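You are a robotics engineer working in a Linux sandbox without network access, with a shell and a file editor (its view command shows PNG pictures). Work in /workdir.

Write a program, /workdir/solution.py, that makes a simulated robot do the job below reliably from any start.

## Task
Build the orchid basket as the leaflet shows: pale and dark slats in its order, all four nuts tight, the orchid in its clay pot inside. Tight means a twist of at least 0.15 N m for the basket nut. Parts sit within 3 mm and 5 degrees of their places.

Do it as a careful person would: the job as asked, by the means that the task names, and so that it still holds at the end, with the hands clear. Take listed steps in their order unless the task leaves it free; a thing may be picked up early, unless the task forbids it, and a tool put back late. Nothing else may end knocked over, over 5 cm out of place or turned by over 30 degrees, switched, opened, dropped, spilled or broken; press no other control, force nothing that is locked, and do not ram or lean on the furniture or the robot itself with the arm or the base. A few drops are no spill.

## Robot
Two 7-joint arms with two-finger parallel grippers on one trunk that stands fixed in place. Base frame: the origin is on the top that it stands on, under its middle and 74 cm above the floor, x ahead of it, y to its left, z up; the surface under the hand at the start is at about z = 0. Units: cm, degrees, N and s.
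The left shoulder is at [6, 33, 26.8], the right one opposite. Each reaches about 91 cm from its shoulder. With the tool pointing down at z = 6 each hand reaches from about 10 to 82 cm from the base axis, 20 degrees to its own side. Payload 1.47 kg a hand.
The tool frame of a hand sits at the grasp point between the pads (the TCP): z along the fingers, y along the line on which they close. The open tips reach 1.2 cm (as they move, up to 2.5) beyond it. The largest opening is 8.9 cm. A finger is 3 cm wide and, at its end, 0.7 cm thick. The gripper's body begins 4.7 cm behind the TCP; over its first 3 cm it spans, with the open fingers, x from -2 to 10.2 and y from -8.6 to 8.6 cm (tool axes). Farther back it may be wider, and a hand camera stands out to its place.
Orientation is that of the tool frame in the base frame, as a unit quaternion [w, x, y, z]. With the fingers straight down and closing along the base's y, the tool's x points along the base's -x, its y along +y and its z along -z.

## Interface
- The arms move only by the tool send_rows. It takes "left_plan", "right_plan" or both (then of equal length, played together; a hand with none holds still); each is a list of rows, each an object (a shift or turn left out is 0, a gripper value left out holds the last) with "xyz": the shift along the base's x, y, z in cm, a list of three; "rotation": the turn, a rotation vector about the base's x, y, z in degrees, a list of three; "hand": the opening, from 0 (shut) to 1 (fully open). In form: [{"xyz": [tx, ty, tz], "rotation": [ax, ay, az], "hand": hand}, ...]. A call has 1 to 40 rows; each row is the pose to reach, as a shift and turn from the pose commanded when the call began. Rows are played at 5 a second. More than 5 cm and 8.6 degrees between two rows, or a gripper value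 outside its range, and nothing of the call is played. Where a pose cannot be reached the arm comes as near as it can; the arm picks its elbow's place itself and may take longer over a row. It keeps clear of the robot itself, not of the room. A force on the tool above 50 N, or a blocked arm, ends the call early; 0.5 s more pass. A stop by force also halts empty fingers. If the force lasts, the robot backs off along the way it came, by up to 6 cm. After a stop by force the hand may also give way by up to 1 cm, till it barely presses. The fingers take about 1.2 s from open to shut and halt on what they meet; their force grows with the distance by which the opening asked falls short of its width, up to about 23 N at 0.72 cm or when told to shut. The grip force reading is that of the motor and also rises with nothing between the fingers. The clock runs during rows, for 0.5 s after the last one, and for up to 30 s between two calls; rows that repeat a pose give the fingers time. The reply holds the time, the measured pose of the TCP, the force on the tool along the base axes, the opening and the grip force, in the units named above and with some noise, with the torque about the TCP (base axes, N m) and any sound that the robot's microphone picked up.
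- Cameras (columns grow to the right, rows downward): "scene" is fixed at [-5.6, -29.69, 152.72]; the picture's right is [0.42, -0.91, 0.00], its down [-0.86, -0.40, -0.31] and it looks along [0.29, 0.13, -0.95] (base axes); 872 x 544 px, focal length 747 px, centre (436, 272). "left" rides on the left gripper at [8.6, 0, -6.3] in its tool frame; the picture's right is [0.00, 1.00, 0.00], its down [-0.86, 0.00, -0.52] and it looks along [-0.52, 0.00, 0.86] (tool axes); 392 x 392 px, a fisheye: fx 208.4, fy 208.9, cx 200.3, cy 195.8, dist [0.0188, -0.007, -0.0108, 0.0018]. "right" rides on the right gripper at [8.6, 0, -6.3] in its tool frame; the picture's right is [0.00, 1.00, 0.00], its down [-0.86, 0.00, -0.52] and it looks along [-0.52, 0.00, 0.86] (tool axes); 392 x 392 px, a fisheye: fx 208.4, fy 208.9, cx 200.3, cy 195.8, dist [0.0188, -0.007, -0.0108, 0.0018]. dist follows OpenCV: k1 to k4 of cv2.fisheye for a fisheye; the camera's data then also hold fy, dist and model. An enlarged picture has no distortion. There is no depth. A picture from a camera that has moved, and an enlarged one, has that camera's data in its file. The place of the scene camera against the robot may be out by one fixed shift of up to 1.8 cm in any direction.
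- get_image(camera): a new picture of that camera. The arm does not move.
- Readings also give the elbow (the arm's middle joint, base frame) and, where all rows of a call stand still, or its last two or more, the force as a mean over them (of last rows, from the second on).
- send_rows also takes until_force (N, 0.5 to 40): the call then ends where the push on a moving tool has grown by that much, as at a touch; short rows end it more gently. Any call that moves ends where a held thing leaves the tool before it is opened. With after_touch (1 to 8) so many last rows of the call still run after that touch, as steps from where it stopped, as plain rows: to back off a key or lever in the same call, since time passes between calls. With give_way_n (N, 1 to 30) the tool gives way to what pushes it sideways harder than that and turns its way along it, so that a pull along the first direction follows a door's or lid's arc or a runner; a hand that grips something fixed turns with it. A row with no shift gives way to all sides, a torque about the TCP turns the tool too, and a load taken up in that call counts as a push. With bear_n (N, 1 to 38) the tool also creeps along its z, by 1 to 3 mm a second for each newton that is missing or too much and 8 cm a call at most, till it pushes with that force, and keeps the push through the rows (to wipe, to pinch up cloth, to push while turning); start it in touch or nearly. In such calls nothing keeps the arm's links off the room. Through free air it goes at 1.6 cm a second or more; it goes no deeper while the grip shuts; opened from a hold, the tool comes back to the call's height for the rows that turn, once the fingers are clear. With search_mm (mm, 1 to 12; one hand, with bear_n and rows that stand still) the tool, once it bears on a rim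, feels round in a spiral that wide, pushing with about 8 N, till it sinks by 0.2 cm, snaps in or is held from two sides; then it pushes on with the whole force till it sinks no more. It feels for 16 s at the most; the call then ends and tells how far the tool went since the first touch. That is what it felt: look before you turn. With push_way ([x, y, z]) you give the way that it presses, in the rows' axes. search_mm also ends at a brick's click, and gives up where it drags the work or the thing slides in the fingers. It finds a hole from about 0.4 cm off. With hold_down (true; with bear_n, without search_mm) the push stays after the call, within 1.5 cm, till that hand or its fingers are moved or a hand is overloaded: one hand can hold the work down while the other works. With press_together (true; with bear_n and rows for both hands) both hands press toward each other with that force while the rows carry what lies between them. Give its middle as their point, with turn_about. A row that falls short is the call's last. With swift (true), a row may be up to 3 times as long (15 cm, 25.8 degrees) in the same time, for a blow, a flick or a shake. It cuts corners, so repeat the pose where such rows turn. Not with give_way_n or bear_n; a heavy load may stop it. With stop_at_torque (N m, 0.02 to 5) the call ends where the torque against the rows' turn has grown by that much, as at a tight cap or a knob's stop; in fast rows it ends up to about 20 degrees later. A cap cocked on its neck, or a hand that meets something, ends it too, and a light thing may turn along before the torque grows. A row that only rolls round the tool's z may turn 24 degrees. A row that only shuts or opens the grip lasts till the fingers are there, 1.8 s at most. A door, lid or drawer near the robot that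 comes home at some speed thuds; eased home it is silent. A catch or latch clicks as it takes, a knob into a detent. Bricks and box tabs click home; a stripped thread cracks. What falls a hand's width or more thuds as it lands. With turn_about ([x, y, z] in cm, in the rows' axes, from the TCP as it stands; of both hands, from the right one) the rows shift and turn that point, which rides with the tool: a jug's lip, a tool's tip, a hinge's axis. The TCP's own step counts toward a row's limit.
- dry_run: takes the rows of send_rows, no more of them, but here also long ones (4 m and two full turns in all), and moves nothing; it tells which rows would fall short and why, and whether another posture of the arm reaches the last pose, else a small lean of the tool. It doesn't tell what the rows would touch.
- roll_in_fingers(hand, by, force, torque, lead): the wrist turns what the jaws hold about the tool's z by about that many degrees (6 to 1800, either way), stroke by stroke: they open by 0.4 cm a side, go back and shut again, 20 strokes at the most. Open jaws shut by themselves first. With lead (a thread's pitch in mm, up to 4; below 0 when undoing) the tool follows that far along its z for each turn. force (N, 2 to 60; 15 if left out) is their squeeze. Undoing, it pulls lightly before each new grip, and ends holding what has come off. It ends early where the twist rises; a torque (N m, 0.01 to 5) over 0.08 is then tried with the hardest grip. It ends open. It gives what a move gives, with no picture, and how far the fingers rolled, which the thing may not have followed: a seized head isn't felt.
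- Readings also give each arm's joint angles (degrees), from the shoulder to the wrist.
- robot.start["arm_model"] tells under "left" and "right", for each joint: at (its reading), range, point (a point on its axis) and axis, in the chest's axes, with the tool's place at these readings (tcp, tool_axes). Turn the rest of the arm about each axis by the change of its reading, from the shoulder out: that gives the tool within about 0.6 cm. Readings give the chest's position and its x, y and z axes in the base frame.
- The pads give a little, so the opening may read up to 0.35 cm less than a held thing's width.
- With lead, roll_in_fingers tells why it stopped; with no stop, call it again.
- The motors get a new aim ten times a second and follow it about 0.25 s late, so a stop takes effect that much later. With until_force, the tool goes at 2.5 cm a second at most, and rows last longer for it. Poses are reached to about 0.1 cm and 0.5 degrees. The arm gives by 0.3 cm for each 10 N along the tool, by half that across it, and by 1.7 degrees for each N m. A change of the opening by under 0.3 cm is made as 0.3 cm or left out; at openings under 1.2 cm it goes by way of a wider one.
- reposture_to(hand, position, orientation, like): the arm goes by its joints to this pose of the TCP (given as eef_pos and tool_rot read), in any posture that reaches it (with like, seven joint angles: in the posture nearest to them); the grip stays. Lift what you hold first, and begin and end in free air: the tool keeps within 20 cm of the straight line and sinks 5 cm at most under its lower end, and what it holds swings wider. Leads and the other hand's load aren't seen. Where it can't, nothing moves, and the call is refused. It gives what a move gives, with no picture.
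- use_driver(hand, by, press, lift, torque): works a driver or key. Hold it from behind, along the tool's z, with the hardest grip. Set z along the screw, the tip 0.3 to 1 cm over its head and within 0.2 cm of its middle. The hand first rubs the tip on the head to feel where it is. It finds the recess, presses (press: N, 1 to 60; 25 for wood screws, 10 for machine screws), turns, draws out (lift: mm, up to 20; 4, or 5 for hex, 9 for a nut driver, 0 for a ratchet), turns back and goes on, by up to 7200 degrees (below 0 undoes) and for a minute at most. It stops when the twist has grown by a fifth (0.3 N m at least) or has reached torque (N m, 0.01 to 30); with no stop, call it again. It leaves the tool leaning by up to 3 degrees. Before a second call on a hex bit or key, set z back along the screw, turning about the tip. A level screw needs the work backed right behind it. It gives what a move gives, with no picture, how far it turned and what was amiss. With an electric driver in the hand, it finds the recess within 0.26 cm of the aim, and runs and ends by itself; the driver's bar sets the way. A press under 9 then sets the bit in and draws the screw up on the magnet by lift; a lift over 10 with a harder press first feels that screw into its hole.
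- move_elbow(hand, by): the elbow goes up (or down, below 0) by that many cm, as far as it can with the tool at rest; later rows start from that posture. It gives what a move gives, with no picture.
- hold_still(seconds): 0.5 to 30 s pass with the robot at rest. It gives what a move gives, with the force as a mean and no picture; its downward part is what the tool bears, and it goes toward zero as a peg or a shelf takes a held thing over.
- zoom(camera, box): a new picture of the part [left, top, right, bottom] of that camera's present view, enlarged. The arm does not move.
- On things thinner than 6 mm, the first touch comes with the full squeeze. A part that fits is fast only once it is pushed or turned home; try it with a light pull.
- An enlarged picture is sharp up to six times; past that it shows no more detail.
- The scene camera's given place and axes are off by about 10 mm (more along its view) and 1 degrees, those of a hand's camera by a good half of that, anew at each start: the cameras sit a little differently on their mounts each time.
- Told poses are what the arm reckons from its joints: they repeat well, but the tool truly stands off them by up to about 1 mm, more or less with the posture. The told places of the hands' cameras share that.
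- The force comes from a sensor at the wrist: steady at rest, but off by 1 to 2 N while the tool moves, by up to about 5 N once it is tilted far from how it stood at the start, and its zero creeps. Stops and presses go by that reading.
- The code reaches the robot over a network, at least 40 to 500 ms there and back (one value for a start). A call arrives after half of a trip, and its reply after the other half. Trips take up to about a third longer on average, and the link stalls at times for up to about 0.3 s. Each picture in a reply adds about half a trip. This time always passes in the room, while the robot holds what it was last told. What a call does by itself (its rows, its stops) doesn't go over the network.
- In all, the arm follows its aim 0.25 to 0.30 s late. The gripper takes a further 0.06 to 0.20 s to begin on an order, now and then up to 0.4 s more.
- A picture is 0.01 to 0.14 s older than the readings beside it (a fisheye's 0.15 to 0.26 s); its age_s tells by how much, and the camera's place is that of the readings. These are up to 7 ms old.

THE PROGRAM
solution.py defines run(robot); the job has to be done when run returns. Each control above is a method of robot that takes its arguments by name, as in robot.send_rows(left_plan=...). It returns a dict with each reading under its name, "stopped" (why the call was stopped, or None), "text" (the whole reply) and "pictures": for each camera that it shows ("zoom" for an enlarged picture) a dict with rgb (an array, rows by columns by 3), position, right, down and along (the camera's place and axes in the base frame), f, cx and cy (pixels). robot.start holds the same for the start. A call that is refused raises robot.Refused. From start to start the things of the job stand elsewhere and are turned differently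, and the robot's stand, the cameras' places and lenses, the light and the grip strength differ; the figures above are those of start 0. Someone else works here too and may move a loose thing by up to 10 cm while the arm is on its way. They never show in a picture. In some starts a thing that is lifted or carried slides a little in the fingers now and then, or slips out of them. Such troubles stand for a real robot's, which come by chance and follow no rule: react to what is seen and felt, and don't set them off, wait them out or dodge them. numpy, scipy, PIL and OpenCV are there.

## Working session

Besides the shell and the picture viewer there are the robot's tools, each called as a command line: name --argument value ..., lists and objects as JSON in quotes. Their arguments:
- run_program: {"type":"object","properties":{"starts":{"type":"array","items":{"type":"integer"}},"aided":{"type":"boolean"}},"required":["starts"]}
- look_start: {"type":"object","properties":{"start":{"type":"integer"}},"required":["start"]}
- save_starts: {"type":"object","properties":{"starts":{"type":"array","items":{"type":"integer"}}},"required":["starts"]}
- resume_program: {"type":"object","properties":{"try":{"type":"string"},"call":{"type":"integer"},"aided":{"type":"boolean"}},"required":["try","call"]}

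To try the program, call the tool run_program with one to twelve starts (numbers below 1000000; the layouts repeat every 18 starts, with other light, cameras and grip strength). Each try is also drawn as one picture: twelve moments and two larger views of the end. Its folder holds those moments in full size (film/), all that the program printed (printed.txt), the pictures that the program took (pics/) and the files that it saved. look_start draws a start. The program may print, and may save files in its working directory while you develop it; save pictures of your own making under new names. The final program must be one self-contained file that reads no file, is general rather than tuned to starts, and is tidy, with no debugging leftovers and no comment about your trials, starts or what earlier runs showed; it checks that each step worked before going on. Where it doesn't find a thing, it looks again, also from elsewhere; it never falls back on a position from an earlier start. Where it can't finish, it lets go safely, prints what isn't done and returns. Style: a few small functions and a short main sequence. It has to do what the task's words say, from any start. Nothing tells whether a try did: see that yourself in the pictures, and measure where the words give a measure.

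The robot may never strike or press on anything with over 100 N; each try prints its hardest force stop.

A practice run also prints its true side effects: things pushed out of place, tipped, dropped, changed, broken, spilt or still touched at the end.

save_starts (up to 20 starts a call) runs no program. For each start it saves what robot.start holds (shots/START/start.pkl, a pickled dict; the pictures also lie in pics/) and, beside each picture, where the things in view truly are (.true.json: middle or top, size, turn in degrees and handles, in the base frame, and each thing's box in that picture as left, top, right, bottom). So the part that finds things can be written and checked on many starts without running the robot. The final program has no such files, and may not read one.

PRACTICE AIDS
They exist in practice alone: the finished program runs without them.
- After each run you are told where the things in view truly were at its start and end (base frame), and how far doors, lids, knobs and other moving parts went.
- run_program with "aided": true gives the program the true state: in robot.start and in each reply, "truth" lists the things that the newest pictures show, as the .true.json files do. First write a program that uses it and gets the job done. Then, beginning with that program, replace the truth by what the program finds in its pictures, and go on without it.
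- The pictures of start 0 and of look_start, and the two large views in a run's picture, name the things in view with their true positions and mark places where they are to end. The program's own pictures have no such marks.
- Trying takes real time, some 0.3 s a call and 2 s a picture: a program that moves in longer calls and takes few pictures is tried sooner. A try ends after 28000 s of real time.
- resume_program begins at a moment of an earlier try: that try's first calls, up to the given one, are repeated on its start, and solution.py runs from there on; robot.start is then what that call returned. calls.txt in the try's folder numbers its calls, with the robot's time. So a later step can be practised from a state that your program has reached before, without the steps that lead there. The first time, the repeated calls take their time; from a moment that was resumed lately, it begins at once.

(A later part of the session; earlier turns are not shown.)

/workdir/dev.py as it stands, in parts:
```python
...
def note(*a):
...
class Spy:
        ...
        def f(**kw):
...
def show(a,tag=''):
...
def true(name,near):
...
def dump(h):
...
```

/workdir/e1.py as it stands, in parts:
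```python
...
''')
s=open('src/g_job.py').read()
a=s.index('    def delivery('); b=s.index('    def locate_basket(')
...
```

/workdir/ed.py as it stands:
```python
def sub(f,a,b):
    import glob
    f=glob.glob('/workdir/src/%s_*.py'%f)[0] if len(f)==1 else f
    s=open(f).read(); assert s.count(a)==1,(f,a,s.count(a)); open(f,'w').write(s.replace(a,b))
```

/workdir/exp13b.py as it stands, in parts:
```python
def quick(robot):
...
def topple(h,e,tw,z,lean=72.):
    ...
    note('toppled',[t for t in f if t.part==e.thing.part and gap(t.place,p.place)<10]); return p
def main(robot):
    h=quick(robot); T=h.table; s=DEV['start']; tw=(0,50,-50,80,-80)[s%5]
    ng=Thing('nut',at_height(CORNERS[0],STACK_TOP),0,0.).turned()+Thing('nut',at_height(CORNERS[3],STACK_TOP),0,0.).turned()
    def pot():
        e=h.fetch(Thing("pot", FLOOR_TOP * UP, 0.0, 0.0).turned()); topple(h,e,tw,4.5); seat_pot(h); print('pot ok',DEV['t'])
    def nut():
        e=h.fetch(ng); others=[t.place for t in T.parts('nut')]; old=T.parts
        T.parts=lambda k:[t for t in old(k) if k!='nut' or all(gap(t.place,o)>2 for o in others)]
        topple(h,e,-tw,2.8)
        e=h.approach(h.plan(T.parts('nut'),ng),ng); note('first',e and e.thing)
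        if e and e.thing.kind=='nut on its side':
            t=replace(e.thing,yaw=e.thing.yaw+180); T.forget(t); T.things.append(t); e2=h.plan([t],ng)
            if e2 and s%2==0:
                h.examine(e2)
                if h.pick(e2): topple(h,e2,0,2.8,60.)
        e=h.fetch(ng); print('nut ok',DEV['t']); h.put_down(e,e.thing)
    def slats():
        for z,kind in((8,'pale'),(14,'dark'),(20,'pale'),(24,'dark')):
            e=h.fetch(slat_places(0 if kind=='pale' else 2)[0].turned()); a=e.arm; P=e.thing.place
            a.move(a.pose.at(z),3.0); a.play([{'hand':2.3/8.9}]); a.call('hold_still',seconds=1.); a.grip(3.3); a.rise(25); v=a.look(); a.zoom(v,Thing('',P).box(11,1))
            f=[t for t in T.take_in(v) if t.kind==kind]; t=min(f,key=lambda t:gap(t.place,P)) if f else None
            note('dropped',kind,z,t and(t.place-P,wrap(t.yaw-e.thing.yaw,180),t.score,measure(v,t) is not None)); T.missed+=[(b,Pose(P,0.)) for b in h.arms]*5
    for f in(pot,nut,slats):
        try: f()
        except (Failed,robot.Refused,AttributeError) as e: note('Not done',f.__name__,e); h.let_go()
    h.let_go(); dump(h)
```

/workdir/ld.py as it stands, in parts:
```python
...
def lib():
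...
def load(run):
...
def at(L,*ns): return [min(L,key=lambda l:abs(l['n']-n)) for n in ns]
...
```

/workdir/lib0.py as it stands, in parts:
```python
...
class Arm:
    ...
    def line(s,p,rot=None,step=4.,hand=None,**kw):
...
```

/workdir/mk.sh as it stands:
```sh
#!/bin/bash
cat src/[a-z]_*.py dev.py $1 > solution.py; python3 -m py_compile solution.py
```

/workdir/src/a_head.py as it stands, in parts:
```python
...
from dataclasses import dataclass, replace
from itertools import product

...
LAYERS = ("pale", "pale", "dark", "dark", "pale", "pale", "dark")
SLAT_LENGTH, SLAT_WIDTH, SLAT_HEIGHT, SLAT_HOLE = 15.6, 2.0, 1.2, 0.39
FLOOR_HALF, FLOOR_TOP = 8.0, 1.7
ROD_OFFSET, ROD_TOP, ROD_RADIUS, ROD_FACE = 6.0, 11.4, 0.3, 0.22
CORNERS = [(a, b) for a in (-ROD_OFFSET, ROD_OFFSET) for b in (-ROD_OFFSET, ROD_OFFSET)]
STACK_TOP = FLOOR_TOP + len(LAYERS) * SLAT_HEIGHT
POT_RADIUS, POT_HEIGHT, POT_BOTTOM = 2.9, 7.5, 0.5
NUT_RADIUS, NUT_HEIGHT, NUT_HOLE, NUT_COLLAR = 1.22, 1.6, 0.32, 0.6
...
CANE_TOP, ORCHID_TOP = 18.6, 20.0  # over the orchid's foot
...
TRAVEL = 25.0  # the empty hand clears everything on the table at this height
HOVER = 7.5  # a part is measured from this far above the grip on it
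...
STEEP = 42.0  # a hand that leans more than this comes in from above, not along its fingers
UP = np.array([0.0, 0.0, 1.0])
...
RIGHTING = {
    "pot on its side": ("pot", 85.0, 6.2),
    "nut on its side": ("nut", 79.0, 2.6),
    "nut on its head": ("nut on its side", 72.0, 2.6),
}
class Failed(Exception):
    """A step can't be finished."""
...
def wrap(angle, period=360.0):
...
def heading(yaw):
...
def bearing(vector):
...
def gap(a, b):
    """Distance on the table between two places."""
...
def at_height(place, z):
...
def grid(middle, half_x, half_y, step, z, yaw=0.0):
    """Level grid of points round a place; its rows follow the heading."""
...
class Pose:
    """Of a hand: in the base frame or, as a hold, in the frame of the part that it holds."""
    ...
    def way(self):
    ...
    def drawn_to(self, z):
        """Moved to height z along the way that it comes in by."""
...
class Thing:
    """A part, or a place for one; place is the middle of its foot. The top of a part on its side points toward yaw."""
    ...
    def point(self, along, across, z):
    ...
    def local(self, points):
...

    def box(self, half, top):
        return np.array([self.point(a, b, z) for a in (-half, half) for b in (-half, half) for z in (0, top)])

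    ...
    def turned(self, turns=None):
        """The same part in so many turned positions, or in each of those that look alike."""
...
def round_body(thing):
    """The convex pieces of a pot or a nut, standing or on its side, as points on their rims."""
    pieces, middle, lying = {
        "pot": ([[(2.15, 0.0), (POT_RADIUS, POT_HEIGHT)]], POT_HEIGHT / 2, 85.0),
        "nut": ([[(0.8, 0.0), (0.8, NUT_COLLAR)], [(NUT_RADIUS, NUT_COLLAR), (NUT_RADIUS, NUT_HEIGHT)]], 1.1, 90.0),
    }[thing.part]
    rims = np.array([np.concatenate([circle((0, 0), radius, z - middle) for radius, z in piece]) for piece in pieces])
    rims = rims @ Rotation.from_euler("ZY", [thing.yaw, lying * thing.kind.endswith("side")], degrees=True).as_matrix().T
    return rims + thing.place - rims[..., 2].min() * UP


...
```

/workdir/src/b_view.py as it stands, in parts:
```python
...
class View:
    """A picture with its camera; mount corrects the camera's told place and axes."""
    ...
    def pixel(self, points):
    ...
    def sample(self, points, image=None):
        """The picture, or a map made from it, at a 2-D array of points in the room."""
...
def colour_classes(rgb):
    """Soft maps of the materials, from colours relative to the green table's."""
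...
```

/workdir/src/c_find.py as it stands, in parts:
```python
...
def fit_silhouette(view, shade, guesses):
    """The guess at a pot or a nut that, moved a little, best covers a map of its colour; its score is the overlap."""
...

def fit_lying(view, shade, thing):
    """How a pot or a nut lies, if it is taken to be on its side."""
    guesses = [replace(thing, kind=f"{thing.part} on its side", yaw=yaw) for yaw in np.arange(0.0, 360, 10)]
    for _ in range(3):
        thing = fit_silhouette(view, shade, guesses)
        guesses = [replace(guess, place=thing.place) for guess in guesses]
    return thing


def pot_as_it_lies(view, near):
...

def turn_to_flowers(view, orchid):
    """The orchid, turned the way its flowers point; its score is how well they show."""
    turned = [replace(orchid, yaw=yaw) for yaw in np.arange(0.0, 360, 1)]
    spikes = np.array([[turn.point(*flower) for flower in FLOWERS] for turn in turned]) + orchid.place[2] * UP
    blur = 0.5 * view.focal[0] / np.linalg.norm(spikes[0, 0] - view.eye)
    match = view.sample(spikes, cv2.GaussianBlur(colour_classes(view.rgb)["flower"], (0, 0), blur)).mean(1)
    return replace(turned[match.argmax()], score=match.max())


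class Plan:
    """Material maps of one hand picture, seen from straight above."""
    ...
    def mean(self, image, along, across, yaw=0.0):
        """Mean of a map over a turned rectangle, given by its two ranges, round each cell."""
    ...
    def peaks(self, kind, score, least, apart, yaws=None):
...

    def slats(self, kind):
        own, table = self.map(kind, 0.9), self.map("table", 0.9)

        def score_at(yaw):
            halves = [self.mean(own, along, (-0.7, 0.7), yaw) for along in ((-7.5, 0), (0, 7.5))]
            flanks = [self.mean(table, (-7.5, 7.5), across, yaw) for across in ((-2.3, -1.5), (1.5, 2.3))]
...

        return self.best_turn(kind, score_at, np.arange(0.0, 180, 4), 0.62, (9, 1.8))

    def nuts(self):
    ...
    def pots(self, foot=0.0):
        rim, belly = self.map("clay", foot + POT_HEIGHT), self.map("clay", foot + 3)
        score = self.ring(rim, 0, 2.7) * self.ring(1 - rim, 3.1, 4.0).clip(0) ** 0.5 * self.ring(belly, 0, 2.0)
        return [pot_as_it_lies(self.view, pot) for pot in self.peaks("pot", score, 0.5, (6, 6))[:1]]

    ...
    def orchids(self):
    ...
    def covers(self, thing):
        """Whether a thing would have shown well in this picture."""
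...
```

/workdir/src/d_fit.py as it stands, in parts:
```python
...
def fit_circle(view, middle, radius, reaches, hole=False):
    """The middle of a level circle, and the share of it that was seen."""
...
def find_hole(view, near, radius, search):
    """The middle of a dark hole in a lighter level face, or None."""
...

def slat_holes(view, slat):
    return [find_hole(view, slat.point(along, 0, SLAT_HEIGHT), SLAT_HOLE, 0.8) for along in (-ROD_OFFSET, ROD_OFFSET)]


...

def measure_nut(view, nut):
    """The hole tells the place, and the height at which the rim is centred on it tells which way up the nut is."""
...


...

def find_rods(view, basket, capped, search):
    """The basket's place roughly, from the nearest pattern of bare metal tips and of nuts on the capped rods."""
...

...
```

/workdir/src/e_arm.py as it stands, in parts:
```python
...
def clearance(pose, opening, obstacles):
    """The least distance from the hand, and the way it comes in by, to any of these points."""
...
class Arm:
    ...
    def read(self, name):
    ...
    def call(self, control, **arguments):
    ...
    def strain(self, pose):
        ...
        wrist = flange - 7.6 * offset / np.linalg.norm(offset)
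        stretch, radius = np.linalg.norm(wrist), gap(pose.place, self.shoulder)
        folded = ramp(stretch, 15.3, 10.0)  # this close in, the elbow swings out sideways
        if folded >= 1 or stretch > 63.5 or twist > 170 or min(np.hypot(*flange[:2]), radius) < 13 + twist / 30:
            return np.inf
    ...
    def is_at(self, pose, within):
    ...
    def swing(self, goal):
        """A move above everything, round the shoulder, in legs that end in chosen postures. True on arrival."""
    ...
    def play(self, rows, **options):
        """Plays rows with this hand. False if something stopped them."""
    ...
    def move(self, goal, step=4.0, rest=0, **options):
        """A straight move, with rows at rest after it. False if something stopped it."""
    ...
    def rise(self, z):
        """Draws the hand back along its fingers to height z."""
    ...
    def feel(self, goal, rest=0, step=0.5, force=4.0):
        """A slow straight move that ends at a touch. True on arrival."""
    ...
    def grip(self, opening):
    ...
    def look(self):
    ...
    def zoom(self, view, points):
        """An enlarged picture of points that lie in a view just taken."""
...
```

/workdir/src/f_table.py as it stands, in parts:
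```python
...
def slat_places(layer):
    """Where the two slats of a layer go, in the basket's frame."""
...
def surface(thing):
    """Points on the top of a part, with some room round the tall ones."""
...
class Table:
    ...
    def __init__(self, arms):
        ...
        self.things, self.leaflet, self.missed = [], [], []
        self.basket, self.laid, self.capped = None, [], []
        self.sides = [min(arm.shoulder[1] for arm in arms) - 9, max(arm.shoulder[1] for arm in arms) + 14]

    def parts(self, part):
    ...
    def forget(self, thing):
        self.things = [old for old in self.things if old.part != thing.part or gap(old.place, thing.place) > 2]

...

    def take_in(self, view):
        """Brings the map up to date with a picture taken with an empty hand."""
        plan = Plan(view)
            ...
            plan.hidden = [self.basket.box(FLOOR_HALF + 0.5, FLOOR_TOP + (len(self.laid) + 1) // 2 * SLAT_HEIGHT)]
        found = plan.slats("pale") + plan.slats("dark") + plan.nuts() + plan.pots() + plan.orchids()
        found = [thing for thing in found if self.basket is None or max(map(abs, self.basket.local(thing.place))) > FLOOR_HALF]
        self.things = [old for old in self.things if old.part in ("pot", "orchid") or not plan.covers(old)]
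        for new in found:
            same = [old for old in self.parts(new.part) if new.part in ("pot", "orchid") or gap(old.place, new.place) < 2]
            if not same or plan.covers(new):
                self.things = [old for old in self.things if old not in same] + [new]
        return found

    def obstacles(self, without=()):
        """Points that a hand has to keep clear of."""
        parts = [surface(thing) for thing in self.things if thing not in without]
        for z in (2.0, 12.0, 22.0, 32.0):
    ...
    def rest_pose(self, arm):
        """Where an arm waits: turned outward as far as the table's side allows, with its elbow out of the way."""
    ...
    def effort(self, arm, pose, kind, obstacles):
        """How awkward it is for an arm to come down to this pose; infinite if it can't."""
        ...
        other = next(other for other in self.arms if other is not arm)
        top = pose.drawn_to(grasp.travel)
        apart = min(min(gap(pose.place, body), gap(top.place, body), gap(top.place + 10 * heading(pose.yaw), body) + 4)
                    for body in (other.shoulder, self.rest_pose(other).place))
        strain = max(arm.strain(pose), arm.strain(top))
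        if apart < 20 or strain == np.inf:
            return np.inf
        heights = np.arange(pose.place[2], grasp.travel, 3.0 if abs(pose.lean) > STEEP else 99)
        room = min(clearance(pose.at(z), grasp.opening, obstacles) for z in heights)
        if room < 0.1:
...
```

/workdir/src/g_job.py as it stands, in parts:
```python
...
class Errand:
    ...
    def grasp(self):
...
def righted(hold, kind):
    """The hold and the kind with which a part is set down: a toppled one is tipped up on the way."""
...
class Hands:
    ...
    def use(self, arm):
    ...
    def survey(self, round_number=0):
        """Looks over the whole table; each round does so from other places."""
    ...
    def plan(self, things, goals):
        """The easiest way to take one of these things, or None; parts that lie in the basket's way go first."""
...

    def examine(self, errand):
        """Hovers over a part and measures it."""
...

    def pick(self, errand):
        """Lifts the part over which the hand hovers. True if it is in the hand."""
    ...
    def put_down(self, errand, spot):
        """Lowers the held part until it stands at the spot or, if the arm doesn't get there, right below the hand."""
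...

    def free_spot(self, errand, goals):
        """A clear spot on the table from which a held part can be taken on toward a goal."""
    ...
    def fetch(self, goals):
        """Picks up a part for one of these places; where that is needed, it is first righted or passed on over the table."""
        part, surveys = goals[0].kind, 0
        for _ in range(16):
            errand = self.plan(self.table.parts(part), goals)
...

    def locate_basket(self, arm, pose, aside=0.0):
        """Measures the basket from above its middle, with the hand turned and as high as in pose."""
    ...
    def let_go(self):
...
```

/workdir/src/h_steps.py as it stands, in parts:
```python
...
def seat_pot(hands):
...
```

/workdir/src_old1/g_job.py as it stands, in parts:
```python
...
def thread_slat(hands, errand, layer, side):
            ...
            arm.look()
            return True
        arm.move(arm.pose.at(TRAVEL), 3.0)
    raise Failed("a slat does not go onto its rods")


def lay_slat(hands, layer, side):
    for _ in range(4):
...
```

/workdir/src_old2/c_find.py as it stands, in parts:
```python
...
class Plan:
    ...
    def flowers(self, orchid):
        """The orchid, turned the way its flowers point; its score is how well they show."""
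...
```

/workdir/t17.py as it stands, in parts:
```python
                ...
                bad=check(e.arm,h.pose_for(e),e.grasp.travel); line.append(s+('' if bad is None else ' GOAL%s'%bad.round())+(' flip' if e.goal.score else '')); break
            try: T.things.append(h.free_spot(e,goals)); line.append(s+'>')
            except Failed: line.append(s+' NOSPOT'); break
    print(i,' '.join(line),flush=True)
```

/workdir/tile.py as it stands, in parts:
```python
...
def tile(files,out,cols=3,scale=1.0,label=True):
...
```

```bash
cd /workdir && cat > e2.py <<'E'
from ed import sub
sub('a','''"nut": ([[(0.8, 0.0), (0.8, NUT_COLLAR)]''','''"nut": ([[(0.58, 0.0), (0.58, NUT_COLLAR)]''')
sub('a','''    def box(self, half, top):''','''    def is_same(self, other):
        """Whether two sightings are of one part."""
        along, across = self.local(other.place)
        if self.part in LAYERS:
            return other.part == self.part and abs(along) < 6 and abs(across) < 1.3
        return other.part == self.part and (self.part != "nut" or np.hypot(along, across) < 1.8)

    def box(self, half, top):''')
s=open('src/c_find.py').read()
a=s.index('def fit_lying'); b=s.index('def turn_to_flowers')
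s=s[:a]+'''def as_it_lies(view, thing):
    """A pot or a nut as it was found or, if its silhouette from above says so, on its side."""
    classes = colour_classes(view.rgb)
    shade = classes["clay"] if thing.part == "pot" else 1 - classes["table"]
    lying = replace(thing, kind=f"{thing.part} on its side")
    for turns in (18, 36, 72):
        lying = fit_silhouette(view, shade, lying.turned(turns))
    note("   lies", fit_silhouette(view, shade, [thing]).score, lying.score, lying.place - thing.place, wrap(lying.yaw))
    return lying if lying.score > max(0.6, fit_silhouette(view, shade, [thing]).score) else thing


'''+s[b:]
open('src/c_find.py','w').write(s)
sub('c','''[pot_as_it_lies(self.view, pot) for pot in self.peaks("pot", score, 0.5, (6, 6))[:1]]''','''self.peaks("pot", score, 0.5, (6, 6))[:1]''')
sub('c','''    def slats(self, kind):''','''    def slats(self, kind, least=0.62):''')
sub('c','''np.arange(0.0, 180, 4), 0.62, (9, 1.8))''','''np.arange(0.0, 180, 4), least, (9, 1.8))''')
s=open('src/d_fit.py').read()
a=s.index('def measure_nut'); b=s.index('def find_rods')
s=s[:a]+'''def measure_slat(view, slat):
    """From its holes, which seem too far apart where it lies on top of others."""
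    for foot, slack in ((0.0, 0.3), (0.9, 1.0)):
        holes = slat_holes(view, replace(slat, place=at_height(slat.place, foot)), 0.5 + slack)
        if all(hole is not None for hole in holes) and abs(gap(*holes) - 2 * ROD_OFFSET) < slack:
            return replace(slat, place=at_height(sum(holes) / 2, foot), yaw=bearing(holes[1] - holes[0]))
    return None


def measure_nut(view, nut):
    """The hole tells the place, and the height at which the rim is centred on it tells which way up the nut is."""
    hole = find_hole(view, nut.place + NUT_HEIGHT * UP, NUT_HOLE, 0.9)
    for kind, z in () if hole is None else (("nut", NUT_HEIGHT), ("nut on its head", NUT_HEIGHT - NUT_COLLAR)):
        middle, share = fit_circle(view, at_height(hole, z), NUT_RADIUS, (0.25, 0.2))
        note("   nut", kind, gap(middle, hole), share)
        if share > 0.55 and gap(middle, hole) < 0.12:
            return replace(nut, kind=kind, place=at_height(hole, 0))
    return None


def measure_pot(view, pot):
    middle, share = fit_circle(view, pot.place + POT_HEIGHT * UP, POT_RADIUS, (0.8, 0.5, 0.3, 0.2))
    note("   measure", middle, share)
    return replace(pot, place=middle - POT_HEIGHT * UP) if share > 0.45 else None


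def measure_orchid(view, orchid):
    """From the light top of its cane and from its flowers."""
    step = 0.05
    points = grid(orchid.place, 2.5, 2.5, step, orchid.place[2] + CANE_TOP)
    shade = view.sample(points, colour_classes(view.rgb)["cane"])
    spot = cv2.GaussianBlur(shade, (0, 0), 0.2 / step) - cv2.GaussianBlur(shade, (0, 0), 0.6 / step)
    orchid = turn_to_flowers(view, replace(orchid, place=points[np.unravel_index(spot.argmax(), spot.shape)] - CANE_TOP * UP))
    note("   cane", spot.max(), orchid)
    return orchid if min(spot.max(), orchid.score) > 0.1 else None


def measure(view, thing):
    """Exactly where a part is, from a close picture; None if it doesn't show."""
    return {"nut": measure_nut, "pot": measure_pot, "orchid": measure_orchid}.get(thing.kind, measure_slat)(view, thing)


'''+s[b:]
a=s.index('def slat_holes'); b=s.index('def measure_slat')
s=s[:a]+'''def slat_holes(view, slat, search=0.8):
    return [find_hole(view, slat.point(along, 0, slat.place[2] + SLAT_HEIGHT), SLAT_HOLE, search) for along in (-ROD_OFFSET, ROD_OFFSET)]


'''+s[b:]
open('src/d_fit.py','w').write(s)
sub('e','''        stretch, radius = np.linalg.norm(wrist), gap(pose.place, self.shoulder)
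''','''        stretch, radius = np.linalg.norm(wrist), np.hypot(*flange[:2])
''')
sub('e','''min(np.hypot(*flange[:2]), radius) < 13''','''min(gap(pose.place, self.shoulder), radius) < 13''')
sub('e','''            return True
        start, end =''','''            return True
        if abs(goal.lean) > STEEP:
            return self.swing(replace(goal, lean=0.0)) and self.move(goal, rest=2) and self.is_at(goal, 1.0)
        if abs(self.pose.lean) > STEEP:
            self.move(replace(self.pose, lean=0.0))
        start, end =''')
sub('f','''[old for old in self.things if old.part != thing.part or gap(old.place, thing.place) > 2]''','''[old for old in self.things if not thing.is_same(old)]''')
sub('f','''    def take_in(self, view):
        """Brings the map up to date with a picture taken with an empty hand."""''','''    def take_in(self, view):
        """Brings the map up to date with a picture taken with an empty hand, and returns the parts that it shows."""''')
sub('f','''        found = plan.slats("pale") + plan.slats("dark") + plan.nuts() + plan.pots() + plan.orchids()
''','''        found = [slat for kind in ("pale", "dark") for slat in plan.slats(kind, 0.5 if kind == self.lacking else 0.62)]
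        found += plan.nuts() + plan.pots() + plan.orchids()
''')
sub('f','''            same = [old for old in self.parts(new.part) if new.part in ("pot", "orchid") or gap(old.place, new.place) < 2]
            if not same or plan.covers(new):
                self.things = [old for old in self.things if old not in same] + [new]
''','''            if plan.covers(new) or all(new.score > old.score for old in self.things if new.is_same(old)):
                self.forget(new)
                self.things.append(new)
''')
sub('f','''        self.basket, self.laid, self.capped = None, [], []
''','''        self.basket, self.laid, self.capped = None, [], []
        self.lacking = None  # a kind of slat for which fainter sightings count too
''')
sub('f','''for thing in self.things if thing not in without]''','''for thing in self.things if not any(other.is_same(thing) for other in without)]''')
sub('f','''        top = pose.drawn_to(grasp.travel)
        apart = min(min(gap(pose.place, body), gap(top.place, body), gap(top.place + 10 * heading(pose.yaw), body) + 4)
                    for body in (other.shoulder, self.rest_pose(other).place))
        strain = max(arm.strain(pose), arm.strain(top))
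        if apart < 20 or strain == np.inf:
            return np.inf
        heights = np.arange(pose.place[2], grasp.travel, 3.0 if abs(pose.lean) > STEEP else 99)
''','''        top, steep = pose.drawn_to(grasp.travel), abs(pose.lean) > STEEP
        hand = np.array([pose.place, top.place, top.place + 10 * heading(pose.yaw), top.place - 24.7 * steep * pose.way])
        apart = min((gap(hand, body) + [0, 0, 4, 0]).min() for body in (other.shoulder, self.rest_pose(other).place))
        strain = max(arm.strain(pose), arm.strain(top), arm.strain(replace(top, lean=0.0)) if steep else 0)
        if apart < 20 or strain == np.inf:
            return np.inf
        heights = np.arange(pose.place[2], grasp.travel, 3.0) if steep else pose.place[2:]
''')
s=open('src/g_job.py').read()
a=s.index('    def examine('); b=s.index('    def pick(')
s=s[:a]+'''    def look_over(self, errand):
        """Looks at a part from above. Returns what is there of its sort, as it lies."""
        arm, meant = self.use(errand.arm), errand.thing
        over = Pose(at_height(meant.place, errand.grasp.travel), errand.pose.yaw)
        is_round = meant.part in ("pot", "nut")
        arm.swing(over if is_round and arm.strain(over) < np.inf else errand.pose.drawn_to(errand.grasp.travel))
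        view = arm.look()
        self.table.forget(meant)
        seen = [thing for thing in self.table.take_in(view) if thing.part == meant.part and gap(thing.place, meant.place) < 3.5]
        return [as_it_lies(arm.zoom(view, thing.box(1.5 * errand.grasp.width, 0)), thing) for thing in seen] if is_round else seen

    def hover(self, errand):
        arm, pose = self.use(errand.arm), errand.pose
        arm.grip(errand.grasp.opening)
        return arm.swing(pose.drawn_to(TRAVEL)) and arm.feel(pose.drawn_to(pose.place[2] + HOVER), rest=2)

    def tip_over(self, errand):
        """A slat that shows no holes stands on its edge: one finger tips it over, toward the side with more room."""
        arm, obstacles = errand.arm, self.table.obstacles([errand.thing])
        start = errand.pose.at(errand.pose.place[2] + 0.75)
        ends = [replace(start, place=start.place + 3.0 * heading(start.yaw + side) + 1.1 * UP) for side in (-90, 90)]
        end = max(ends, key=lambda end: clearance(end.at(errand.pose.place[2]), errand.grasp.opening, obstacles))
        if arm.feel(start):
            arm.feel(end, step=0.3)
        note("   tipped over", arm.pose.place - end.place)

    def approach(self, errand, goals):
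        """Hovers over a part and measures it. Returns the errand for the part as it really lies, or None."""
        seen = self.look_over(errand)
        while seen and (planned := self.plan(seen, goals)):
            errand, seen = planned, []
            if self.hover(errand):
                thing = errand.thing if errand.thing.kind in RIGHTING else measure(errand.arm.look(), errand.thing)
                if thing and thing.kind == errand.thing.kind:
                    return replace(errand, thing=thing)
                note("   measured", thing)
                if thing:
                    seen = [thing]
                elif errand.thing.kind in LAYERS:
                    self.tip_over(errand)
        note("   no plan" if seen else "   not taken", errand.thing)
        self.table.missed.append((errand.arm, errand.pose))
        return None

'''+s[b:]
a=s.index('    def free_spot('); b=s.index('    def locate_basket(')
s=s[:a]+'''    def free_spots(self, errand, goals):
        """Clear spots on the table from which a held part can be taken on toward a goal, the best first."""
        arm, kind = errand.arm, errand.thing.kind
        obstacles = self.table.obstacles()
        nearest = cKDTree(obstacles[:, :2])
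        places = grid((38, np.mean(self.table.sides)), 18, 44, 2, 0).reshape(-1, 3)
        spots = [Thing(kind, place, yaw) for place in places for yaw in ((0, 45, 90, 135) if kind in LAYERS else (0,))]
        room = [min(nearest.query(surface(spot)[:, :2])[0].min(), 6) for spot in spots]
        for number in np.argsort([gap(spot.place, self.table.basket.place) / 30 - free for spot, free in zip(spots, room)]):
            if room[number] > 2:
                turns = spots[number].turned(2 if kind in LAYERS else 12)
                efforts = {spot: self.table.effort(arm, spot.hand(errand.hold), kind, obstacles) for spot in turns}
                spot = min(efforts, key=efforts.get)
                onward = efforts[spot] < 4 and self.plan([spot], goals)
                if onward and (onward.goal or abs(errand.hold.lean) > STEEP):
                    yield spot

    def set_aside(self, errand, goals):
        """Sets a part down where it can be taken up again; a toppled one is righted on the way."""
        hold, kind = righted(errand.hold, errand.thing.kind)
        errand = replace(errand, hold=hold, thing=replace(errand.thing, kind=kind))
        for spot in islice(self.free_spots(errand, goals), 4):
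            if errand.arm.swing(spot.hand(hold).at(errand.grasp.travel)):
                self.put_down(errand, spot)
                return
            note("   spot not reached", spot, errand.arm.pose)
            self.table.missed.append((errand.arm, spot.hand(hold)))
        raise Failed(f"there is no free spot to set the {errand.thing.part} part down")

    def fetch(self, goals):
        """Picks up a part for one of these places; where that is needed, it is first righted or passed on over the table."""
        part, surveys = goals[0].kind, 0
        for attempt in range(16):
            self.table.lacking = part if surveys else None
            errand = self.plan(self.table.parts(part), goals)
            if errand is None or attempt == 8:
                surveys += 1
                if surveys > 3:
                    break
                note("   survey", self.table.parts(part))
                self.table.lacking = part
                self.survey(surveys)
            elif (errand := self.approach(errand, goals)) and self.pick(errand):
                if errand.goal:
                    return errand
                self.set_aside(errand, goals)
        raise Failed(f"no {part} part could be picked up")

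'''+s[b:]
open('src/g_job.py','w').write(s)
sub('g','''            self.table.lacking = part if surveys else None
''','')
sub('g','''        part, surveys = goals[0].kind, 0
''','''        part, surveys, self.table.lacking = goals[0].kind, 0, None
''')
sub('a','from itertools import product','from itertools import islice, product')
s=open('t17.py').read().replace('h.free_spot(e,goals)','next(h.free_spots(e,goals))').replace('except Failed','except StopIteration'); open('t17.py','w').write(s)
E
python3 e2.py && ./mk.sh && cat > t30.py <<'E'
from ld import *
from tile import tile
import sys
g=lib(); globals().update(g); out=[]; g['note']=lambda *a:out.append(a)
for run in sorted(glob.glob('runs/022*'))[int(sys.argv[1])::2]:
    L=load(run[5:]); line=[]
    for l in L:
        if 'dist' not in l or not l['tag'].startswith(('approach','topple')): continue
        v=View(l,l['mount']); P=Plan(v)
        for t in [t for t in P.nuts()+P.pots() if gap(t.place,l['pos'])<3.5]:
            out.clear(); r=as_it_lies(v,t); line.append('%d%s %.2f/%.2f%s'%(l['n'],t.kind[0],out[0][1],out[0][2],' L%d'%out[0][4] if r is not t else ''))
    print(run[-2:],' | '.join(line[:24]))
E
python3 t30.py 0 & python3 t30.py 1; wait; python3 t17.py 0 4 8 17
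```

```text
26 56p 0.69/0.87 L-140 | 58p 0.71/0.83 L-140 | 83p 0.72/0.84 L-25 | 100p 0.72/0.83 L-15 | 147p 0.69/0.81 L-170 | 217n 0.76/0.68 | 239n 0.79/0.69
40 35p 0.81/0.67 | 144n 0.75/0.66
43 37p 0.79/0.67 | 53p 0.68/0.85 L-130 | 55p 0.71/0.83 L-130 | 72p 0.78/0.66 | 98n 0.75/0.66 | 115n 0.85/0.77 | 117n 0.83/0.83 L115 | 121n 0.81/0.83 L115
48 52p 0.71/0.83 L-100 | 84p 0.71/0.84 L-105 | 105p 0.71/0.86 L-105 | 125p 0.71/0.84 L-105 | 145p 0.73/0.87 L-105 | 173p 0.70/0.86 L-105 | 190p 0.70/0.87 L-110 | 214p 0.71/0.87 L-100 | 257n 0.78/0.68
52 34p 0.84/0.68 | 70n 0.77/0.72 | 70n 0.70/0.72 L0 | 103n 0.69/0.69 L0 | 103n 0.76/0.69 | 143n 0.78/0.70 | 154n 0.76/0.68
36 36p 0.79/0.67 | 54p 0.66/0.83 L-160 | 56p 0.71/0.82 L-155 | 113p 0.71/0.80 L-95 | 143p 0.81/0.66 | 172n 0.75/0.66
42 33p 0.81/0.66 | 138n 0.75/0.70 | 138n 0.71/0.62 | 148n 0.75/0.66
46 35p 0.83/0.68 | 52p 0.68/0.85 L-135 | 54p 0.72/0.84 L-140 | 73p 0.84/0.67 | 96n 0.75/0.68
49 38p 0.84/0.67 | 56p 0.67/0.84 L70 | 58p 0.70/0.83 L65 | 78p 0.83/0.67 | 102n 0.78/0.68 | 116n 0.83/0.76 | 119n 0.82/0.75 | 274n 0.84/0.77 | 342n 0.84/0.76
53 36p 0.86/0.68 | 53p 0.64/0.86 L-135 | 73p 0.79/0.67 | 97n 0.74/0.65 | 113n 0.81/0.75 | 115n 0.80/0.80 | 194n 0.82/0.77 | 231n 0.82/0.79
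0 r1 r1 r1 r1 r1 r2 r4 r1 r1 l1 l2 l2 l18/4,-35> r1 r10/2,-12 - n0 n0 n1 n0 l2
4 r9/0,-12 l1 r12/-3,12 r1 r6 r1 r11/-3,12 r2 r4 l3 l18> r9 GOAL[184.  -9.   0.   0.  53.  88.] l9/2,-12 l15/3,-12> r2 r9/0,-12 - n1 n6 n0 n1 r2
8 r10/0,-12 r5 r1 r6 GOAL[181.  -9.   0.   0.  49.  82.] l1 r1 r1 r5 r2 r3 l2 l12> r2 l15/1,-22> l2 r2 - n0 n0 n3 n1 l14
17 l1 l8/2,-12 l1 l4 r2 l2 l2 l4 r1 l4 l2 l12/-2,12 r15/3,-12> l2 r10/1,12 - n0 n0 n1 n1 l2
```

```bash
cd /workdir && python3 - <<'E'
from ed import sub
s=open('src/c_find.py').read()
a=s.index('def as_it_lies'); b=s.index('def turn_to_flowers')
open('src/c_find.py','w').write(s[:a]+s[b:])
sub('d','''def measure(view, thing):''','''def as_it_lies(view, thing):
    """A pot or a nut as it was found or, if a picture from above says so, on its side."""
    if thing.kind == "nut" and measure_nut(view, thing):
        return thing
    classes = colour_classes(view.rgb)
    shade = classes["clay"] if thing.kind == "pot" else 1 - classes["table"]
    standing, lying = fit_silhouette(view, shade, [thing]), replace(thing, kind=f"{thing.kind} on its side")
    for turns in (18, 36, 72):
        lying = fit_silhouette(view, shade, lying.turned(turns))
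    note("   lies", standing.score, lying.score, lying.place - thing.place, wrap(lying.yaw))
    return lying if lying.score > max(0.65, standing.score if thing.kind == "pot" else 0) else thing


def measure(view, thing):''')
s=open('t30.py').read().replace("line.append('%d%s %.2f/%.2f%s'%(l['n'],t.kind[0],out[0][1],out[0][2],' L%d'%out[0][4] if r is not t else ''))","line.append('%d %s%s'%(l['n'],['%.2f,%.2f'%o[2:4] for o in out if o[0]=='   nut'],' L%d'%out[-1][4] if r is not t else ''))").replace('P.nuts()+P.pots()','P.nuts()')
open('t30.py','w').write(s)
E
python3 t30.py 0 & python3 t30.py 1; wait
```

```text
26 217 ['0.01,0.90'] | 239 ['0.05,0.77']
40 144 ['0.02,0.90']
43 98 ['0.04,0.73'] | 115 [] L-100 | 117 [] L115 | 121 [] L115
48 257 ['0.08,0.80']
52 70 ['0.10,0.30', '0.19,0.33'] L0 | 70 [] L0 | 103 [] L0 | 103 ['0.13,0.23', '0.03,0.27'] L0 | 143 ['0.07,0.80'] | 154 ['0.02,0.87']
36 172 ['0.03,0.87']
42 138 [] L0 | 138 [] | 148 ['0.04,0.77']
46 96 ['0.10,0.70']
49 102 ['0.02,0.87'] | 116 [] L160 | 119 [] L170 | 274 [] L165 | 342 [] L5
53 97 ['0.04,0.97'] | 113 [] L-80 | 115 ['0.03,0.63'] | 194 [] L115 | 231 [] L125
```

```bash
cd /workdir && cat > t31.py <<'E'
from ld import *
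from tile import tile
g=lib(); globals().update(g); out=[]; g['note']=lambda *a:out.append(a); ims=[]
for run in sorted(glob.glob('runs/021*'))+sorted(glob.glob('runs/022*')):
    L=load(run[5:]); k=0
    for p,l in zip(L,L[1:]):
        if 'dist' in l or 'dist' not in p or not l['tag'].startswith(('drop','slats')): continue
        v=View(l,l['mount'])
        for t in Plan(View(p,p['mount'])).nuts():
            q=v.pixel(t.place+UP)
            if min(q)<40 or max(q)>len(v.rgb)-40: continue
            out.clear(); r=as_it_lies(v,t); sh=1-colour_classes(v.rgb)['table']; s=fit_silhouette(v,sh,[t])
            if r is not t or k<1:
                print(run[-6:],l['n'],'f%.0f'%l['f'],'ang%.0f'%np.degrees(np.arctan(gap(t.place,v.eye)/v.eye[2])),'%.2f'%s.score,[o[1:] for o in out] if r is not t else ''); k+=1
                G=grid(t.place,2.5,2.5,.04,1.); ims.append(np.hstack([v.sample(G)[...,::-1],np.dstack([v.sample(G,sh.astype(np.float32))*255]*3)]).astype(np.uint8))
tile(ims,'v.png',5)
E
python3 t31.py
```

```text
tart36 159 f736 ang26 0.97 
tart40 170 f688 ang21 0.96 
tart43 241 f556 ang21 0.95 
tart46 163 f532 ang23 0.92 
tart48 159 f670 ang22 0.94 
tart49 204 f541 ang23 0.94 
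tart49 222 f676 ang22 0.89 [(np.float32(0.8905138), np.float32(0.90911263), array([-0.16,  0.04,  0.  ]), 135.0)]
tart50 158 f579 ang23 0.94 
tart26 292 f428 ang21 0.90 
tart36 220 f440 ang26 0.86 
tart40 194 f416 ang27 0.84 
tart42 196 f426 ang31 0.78 
tart46 146 f389 ang21 0.72 
tart49 476 f392 ang18 0.90 
tart49 476 f392 ang12 0.78 [(np.float32(0.7836472), np.float32(0.8800117), array([ 0.06, -0.26,  0.  ]), -25.0)]
```

View /workdir/v.png

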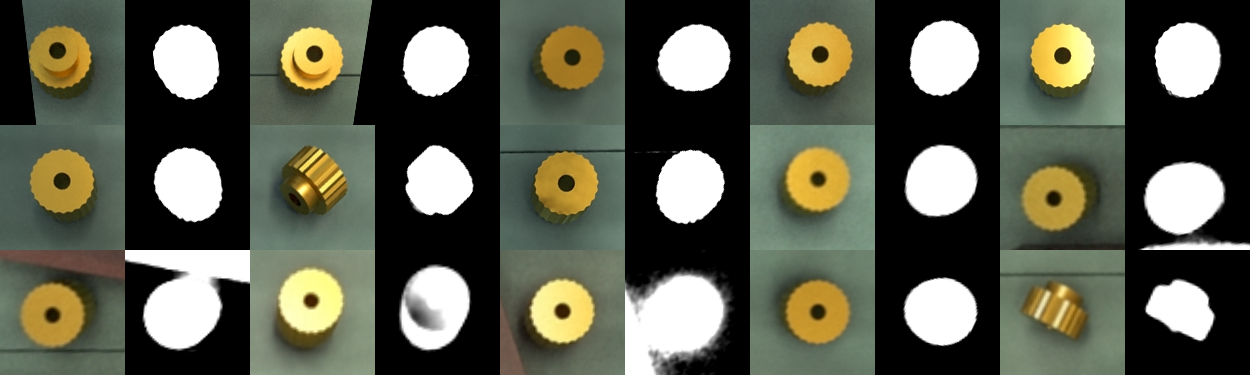

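```bash
cd /workdir && sed -i 's/(0.58, 0.0), (0.58, NUT_COLLAR)/(0.66, 0.0), (0.66, NUT_COLLAR)/' src/a_head.py && python3 - <<'E'
s=open('exp13b.py').read()
s=s[:s.index('def main')]+'''def main(robot):
    h=quick(robot); T=h.table; s=DEV['start']; tw=(90,120,-120,80,-80)[s%5]; old=T.parts
    ng=Thing('nut',at_height(CORNERS[0],STACK_TOP),0,0.).turned()+Thing('nut',at_height(CORNERS[3],STACK_TOP),0,0.).turned()
    def only(kind):
        others=list(old(kind)); T.parts=lambda k:[t for t in old(k) if k!=kind or not any(o.is_same(t) for o in others)]
    def pot():
        e=h.fetch(Thing("pot", FLOOR_TOP * UP, 0.0, 0.0).turned())
        if topple(h,e,tw*.6,4.5) is None: raise Failed('no spot')
        seat_pot(h); print('pot ok',DEV['t'])
    def nut():
        e=h.fetch(ng); only('nut')
        if topple(h,e,-tw,2.8) is None: raise Failed('no spot')
        if s%2==0:
            t=h.look_over(h.plan(T.parts('nut'),ng))[0]; note('first',t); e2=h.plan([replace(t,yaw=t.yaw+180)],ng)
            if e2 and t.kind!='nut' and h.hover(e2) and h.pick(e2): topple(h,e2,tw,2.8,62.)
        e=h.fetch(ng); print('nut ok',DEV['t']); h.put_down(e,e.thing)
    def slats():
        kind=('pale','dark')[s%2]; goals=slat_places(0 if kind=='pale' else 2)[0].turned()
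        for k in range(6):
            e=h.fetch(goals); a=e.arm; P=e.thing.place
            if k==0: only(kind)
            a.move(a.pose.at(14),3.0); a.play([{'hand':2.3/8.9}]); a.call('hold_still',seconds=.5); a.grip(3.3); a.rise(25); T.take_in(a.look())
            t=true(kind,P); note('dropped',t.place-P)
        e=h.fetch(goals); print('slats ok',DEV['t'])
    for f in((nut,pot) if s in(26,36,48) else (nut,slats)):
        try: f()
        except (Failed,robot.Refused,AttributeError,IndexError) as e: note('Not done',f.__name__,e); h.let_go()
    h.let_go(); dump(h)
'''
open('exp14b.py','w').write(s)
E
cat mounts.py exp14b.py > exp14.py; ./mk.sh exp14.py
```

```text
(no output)
```

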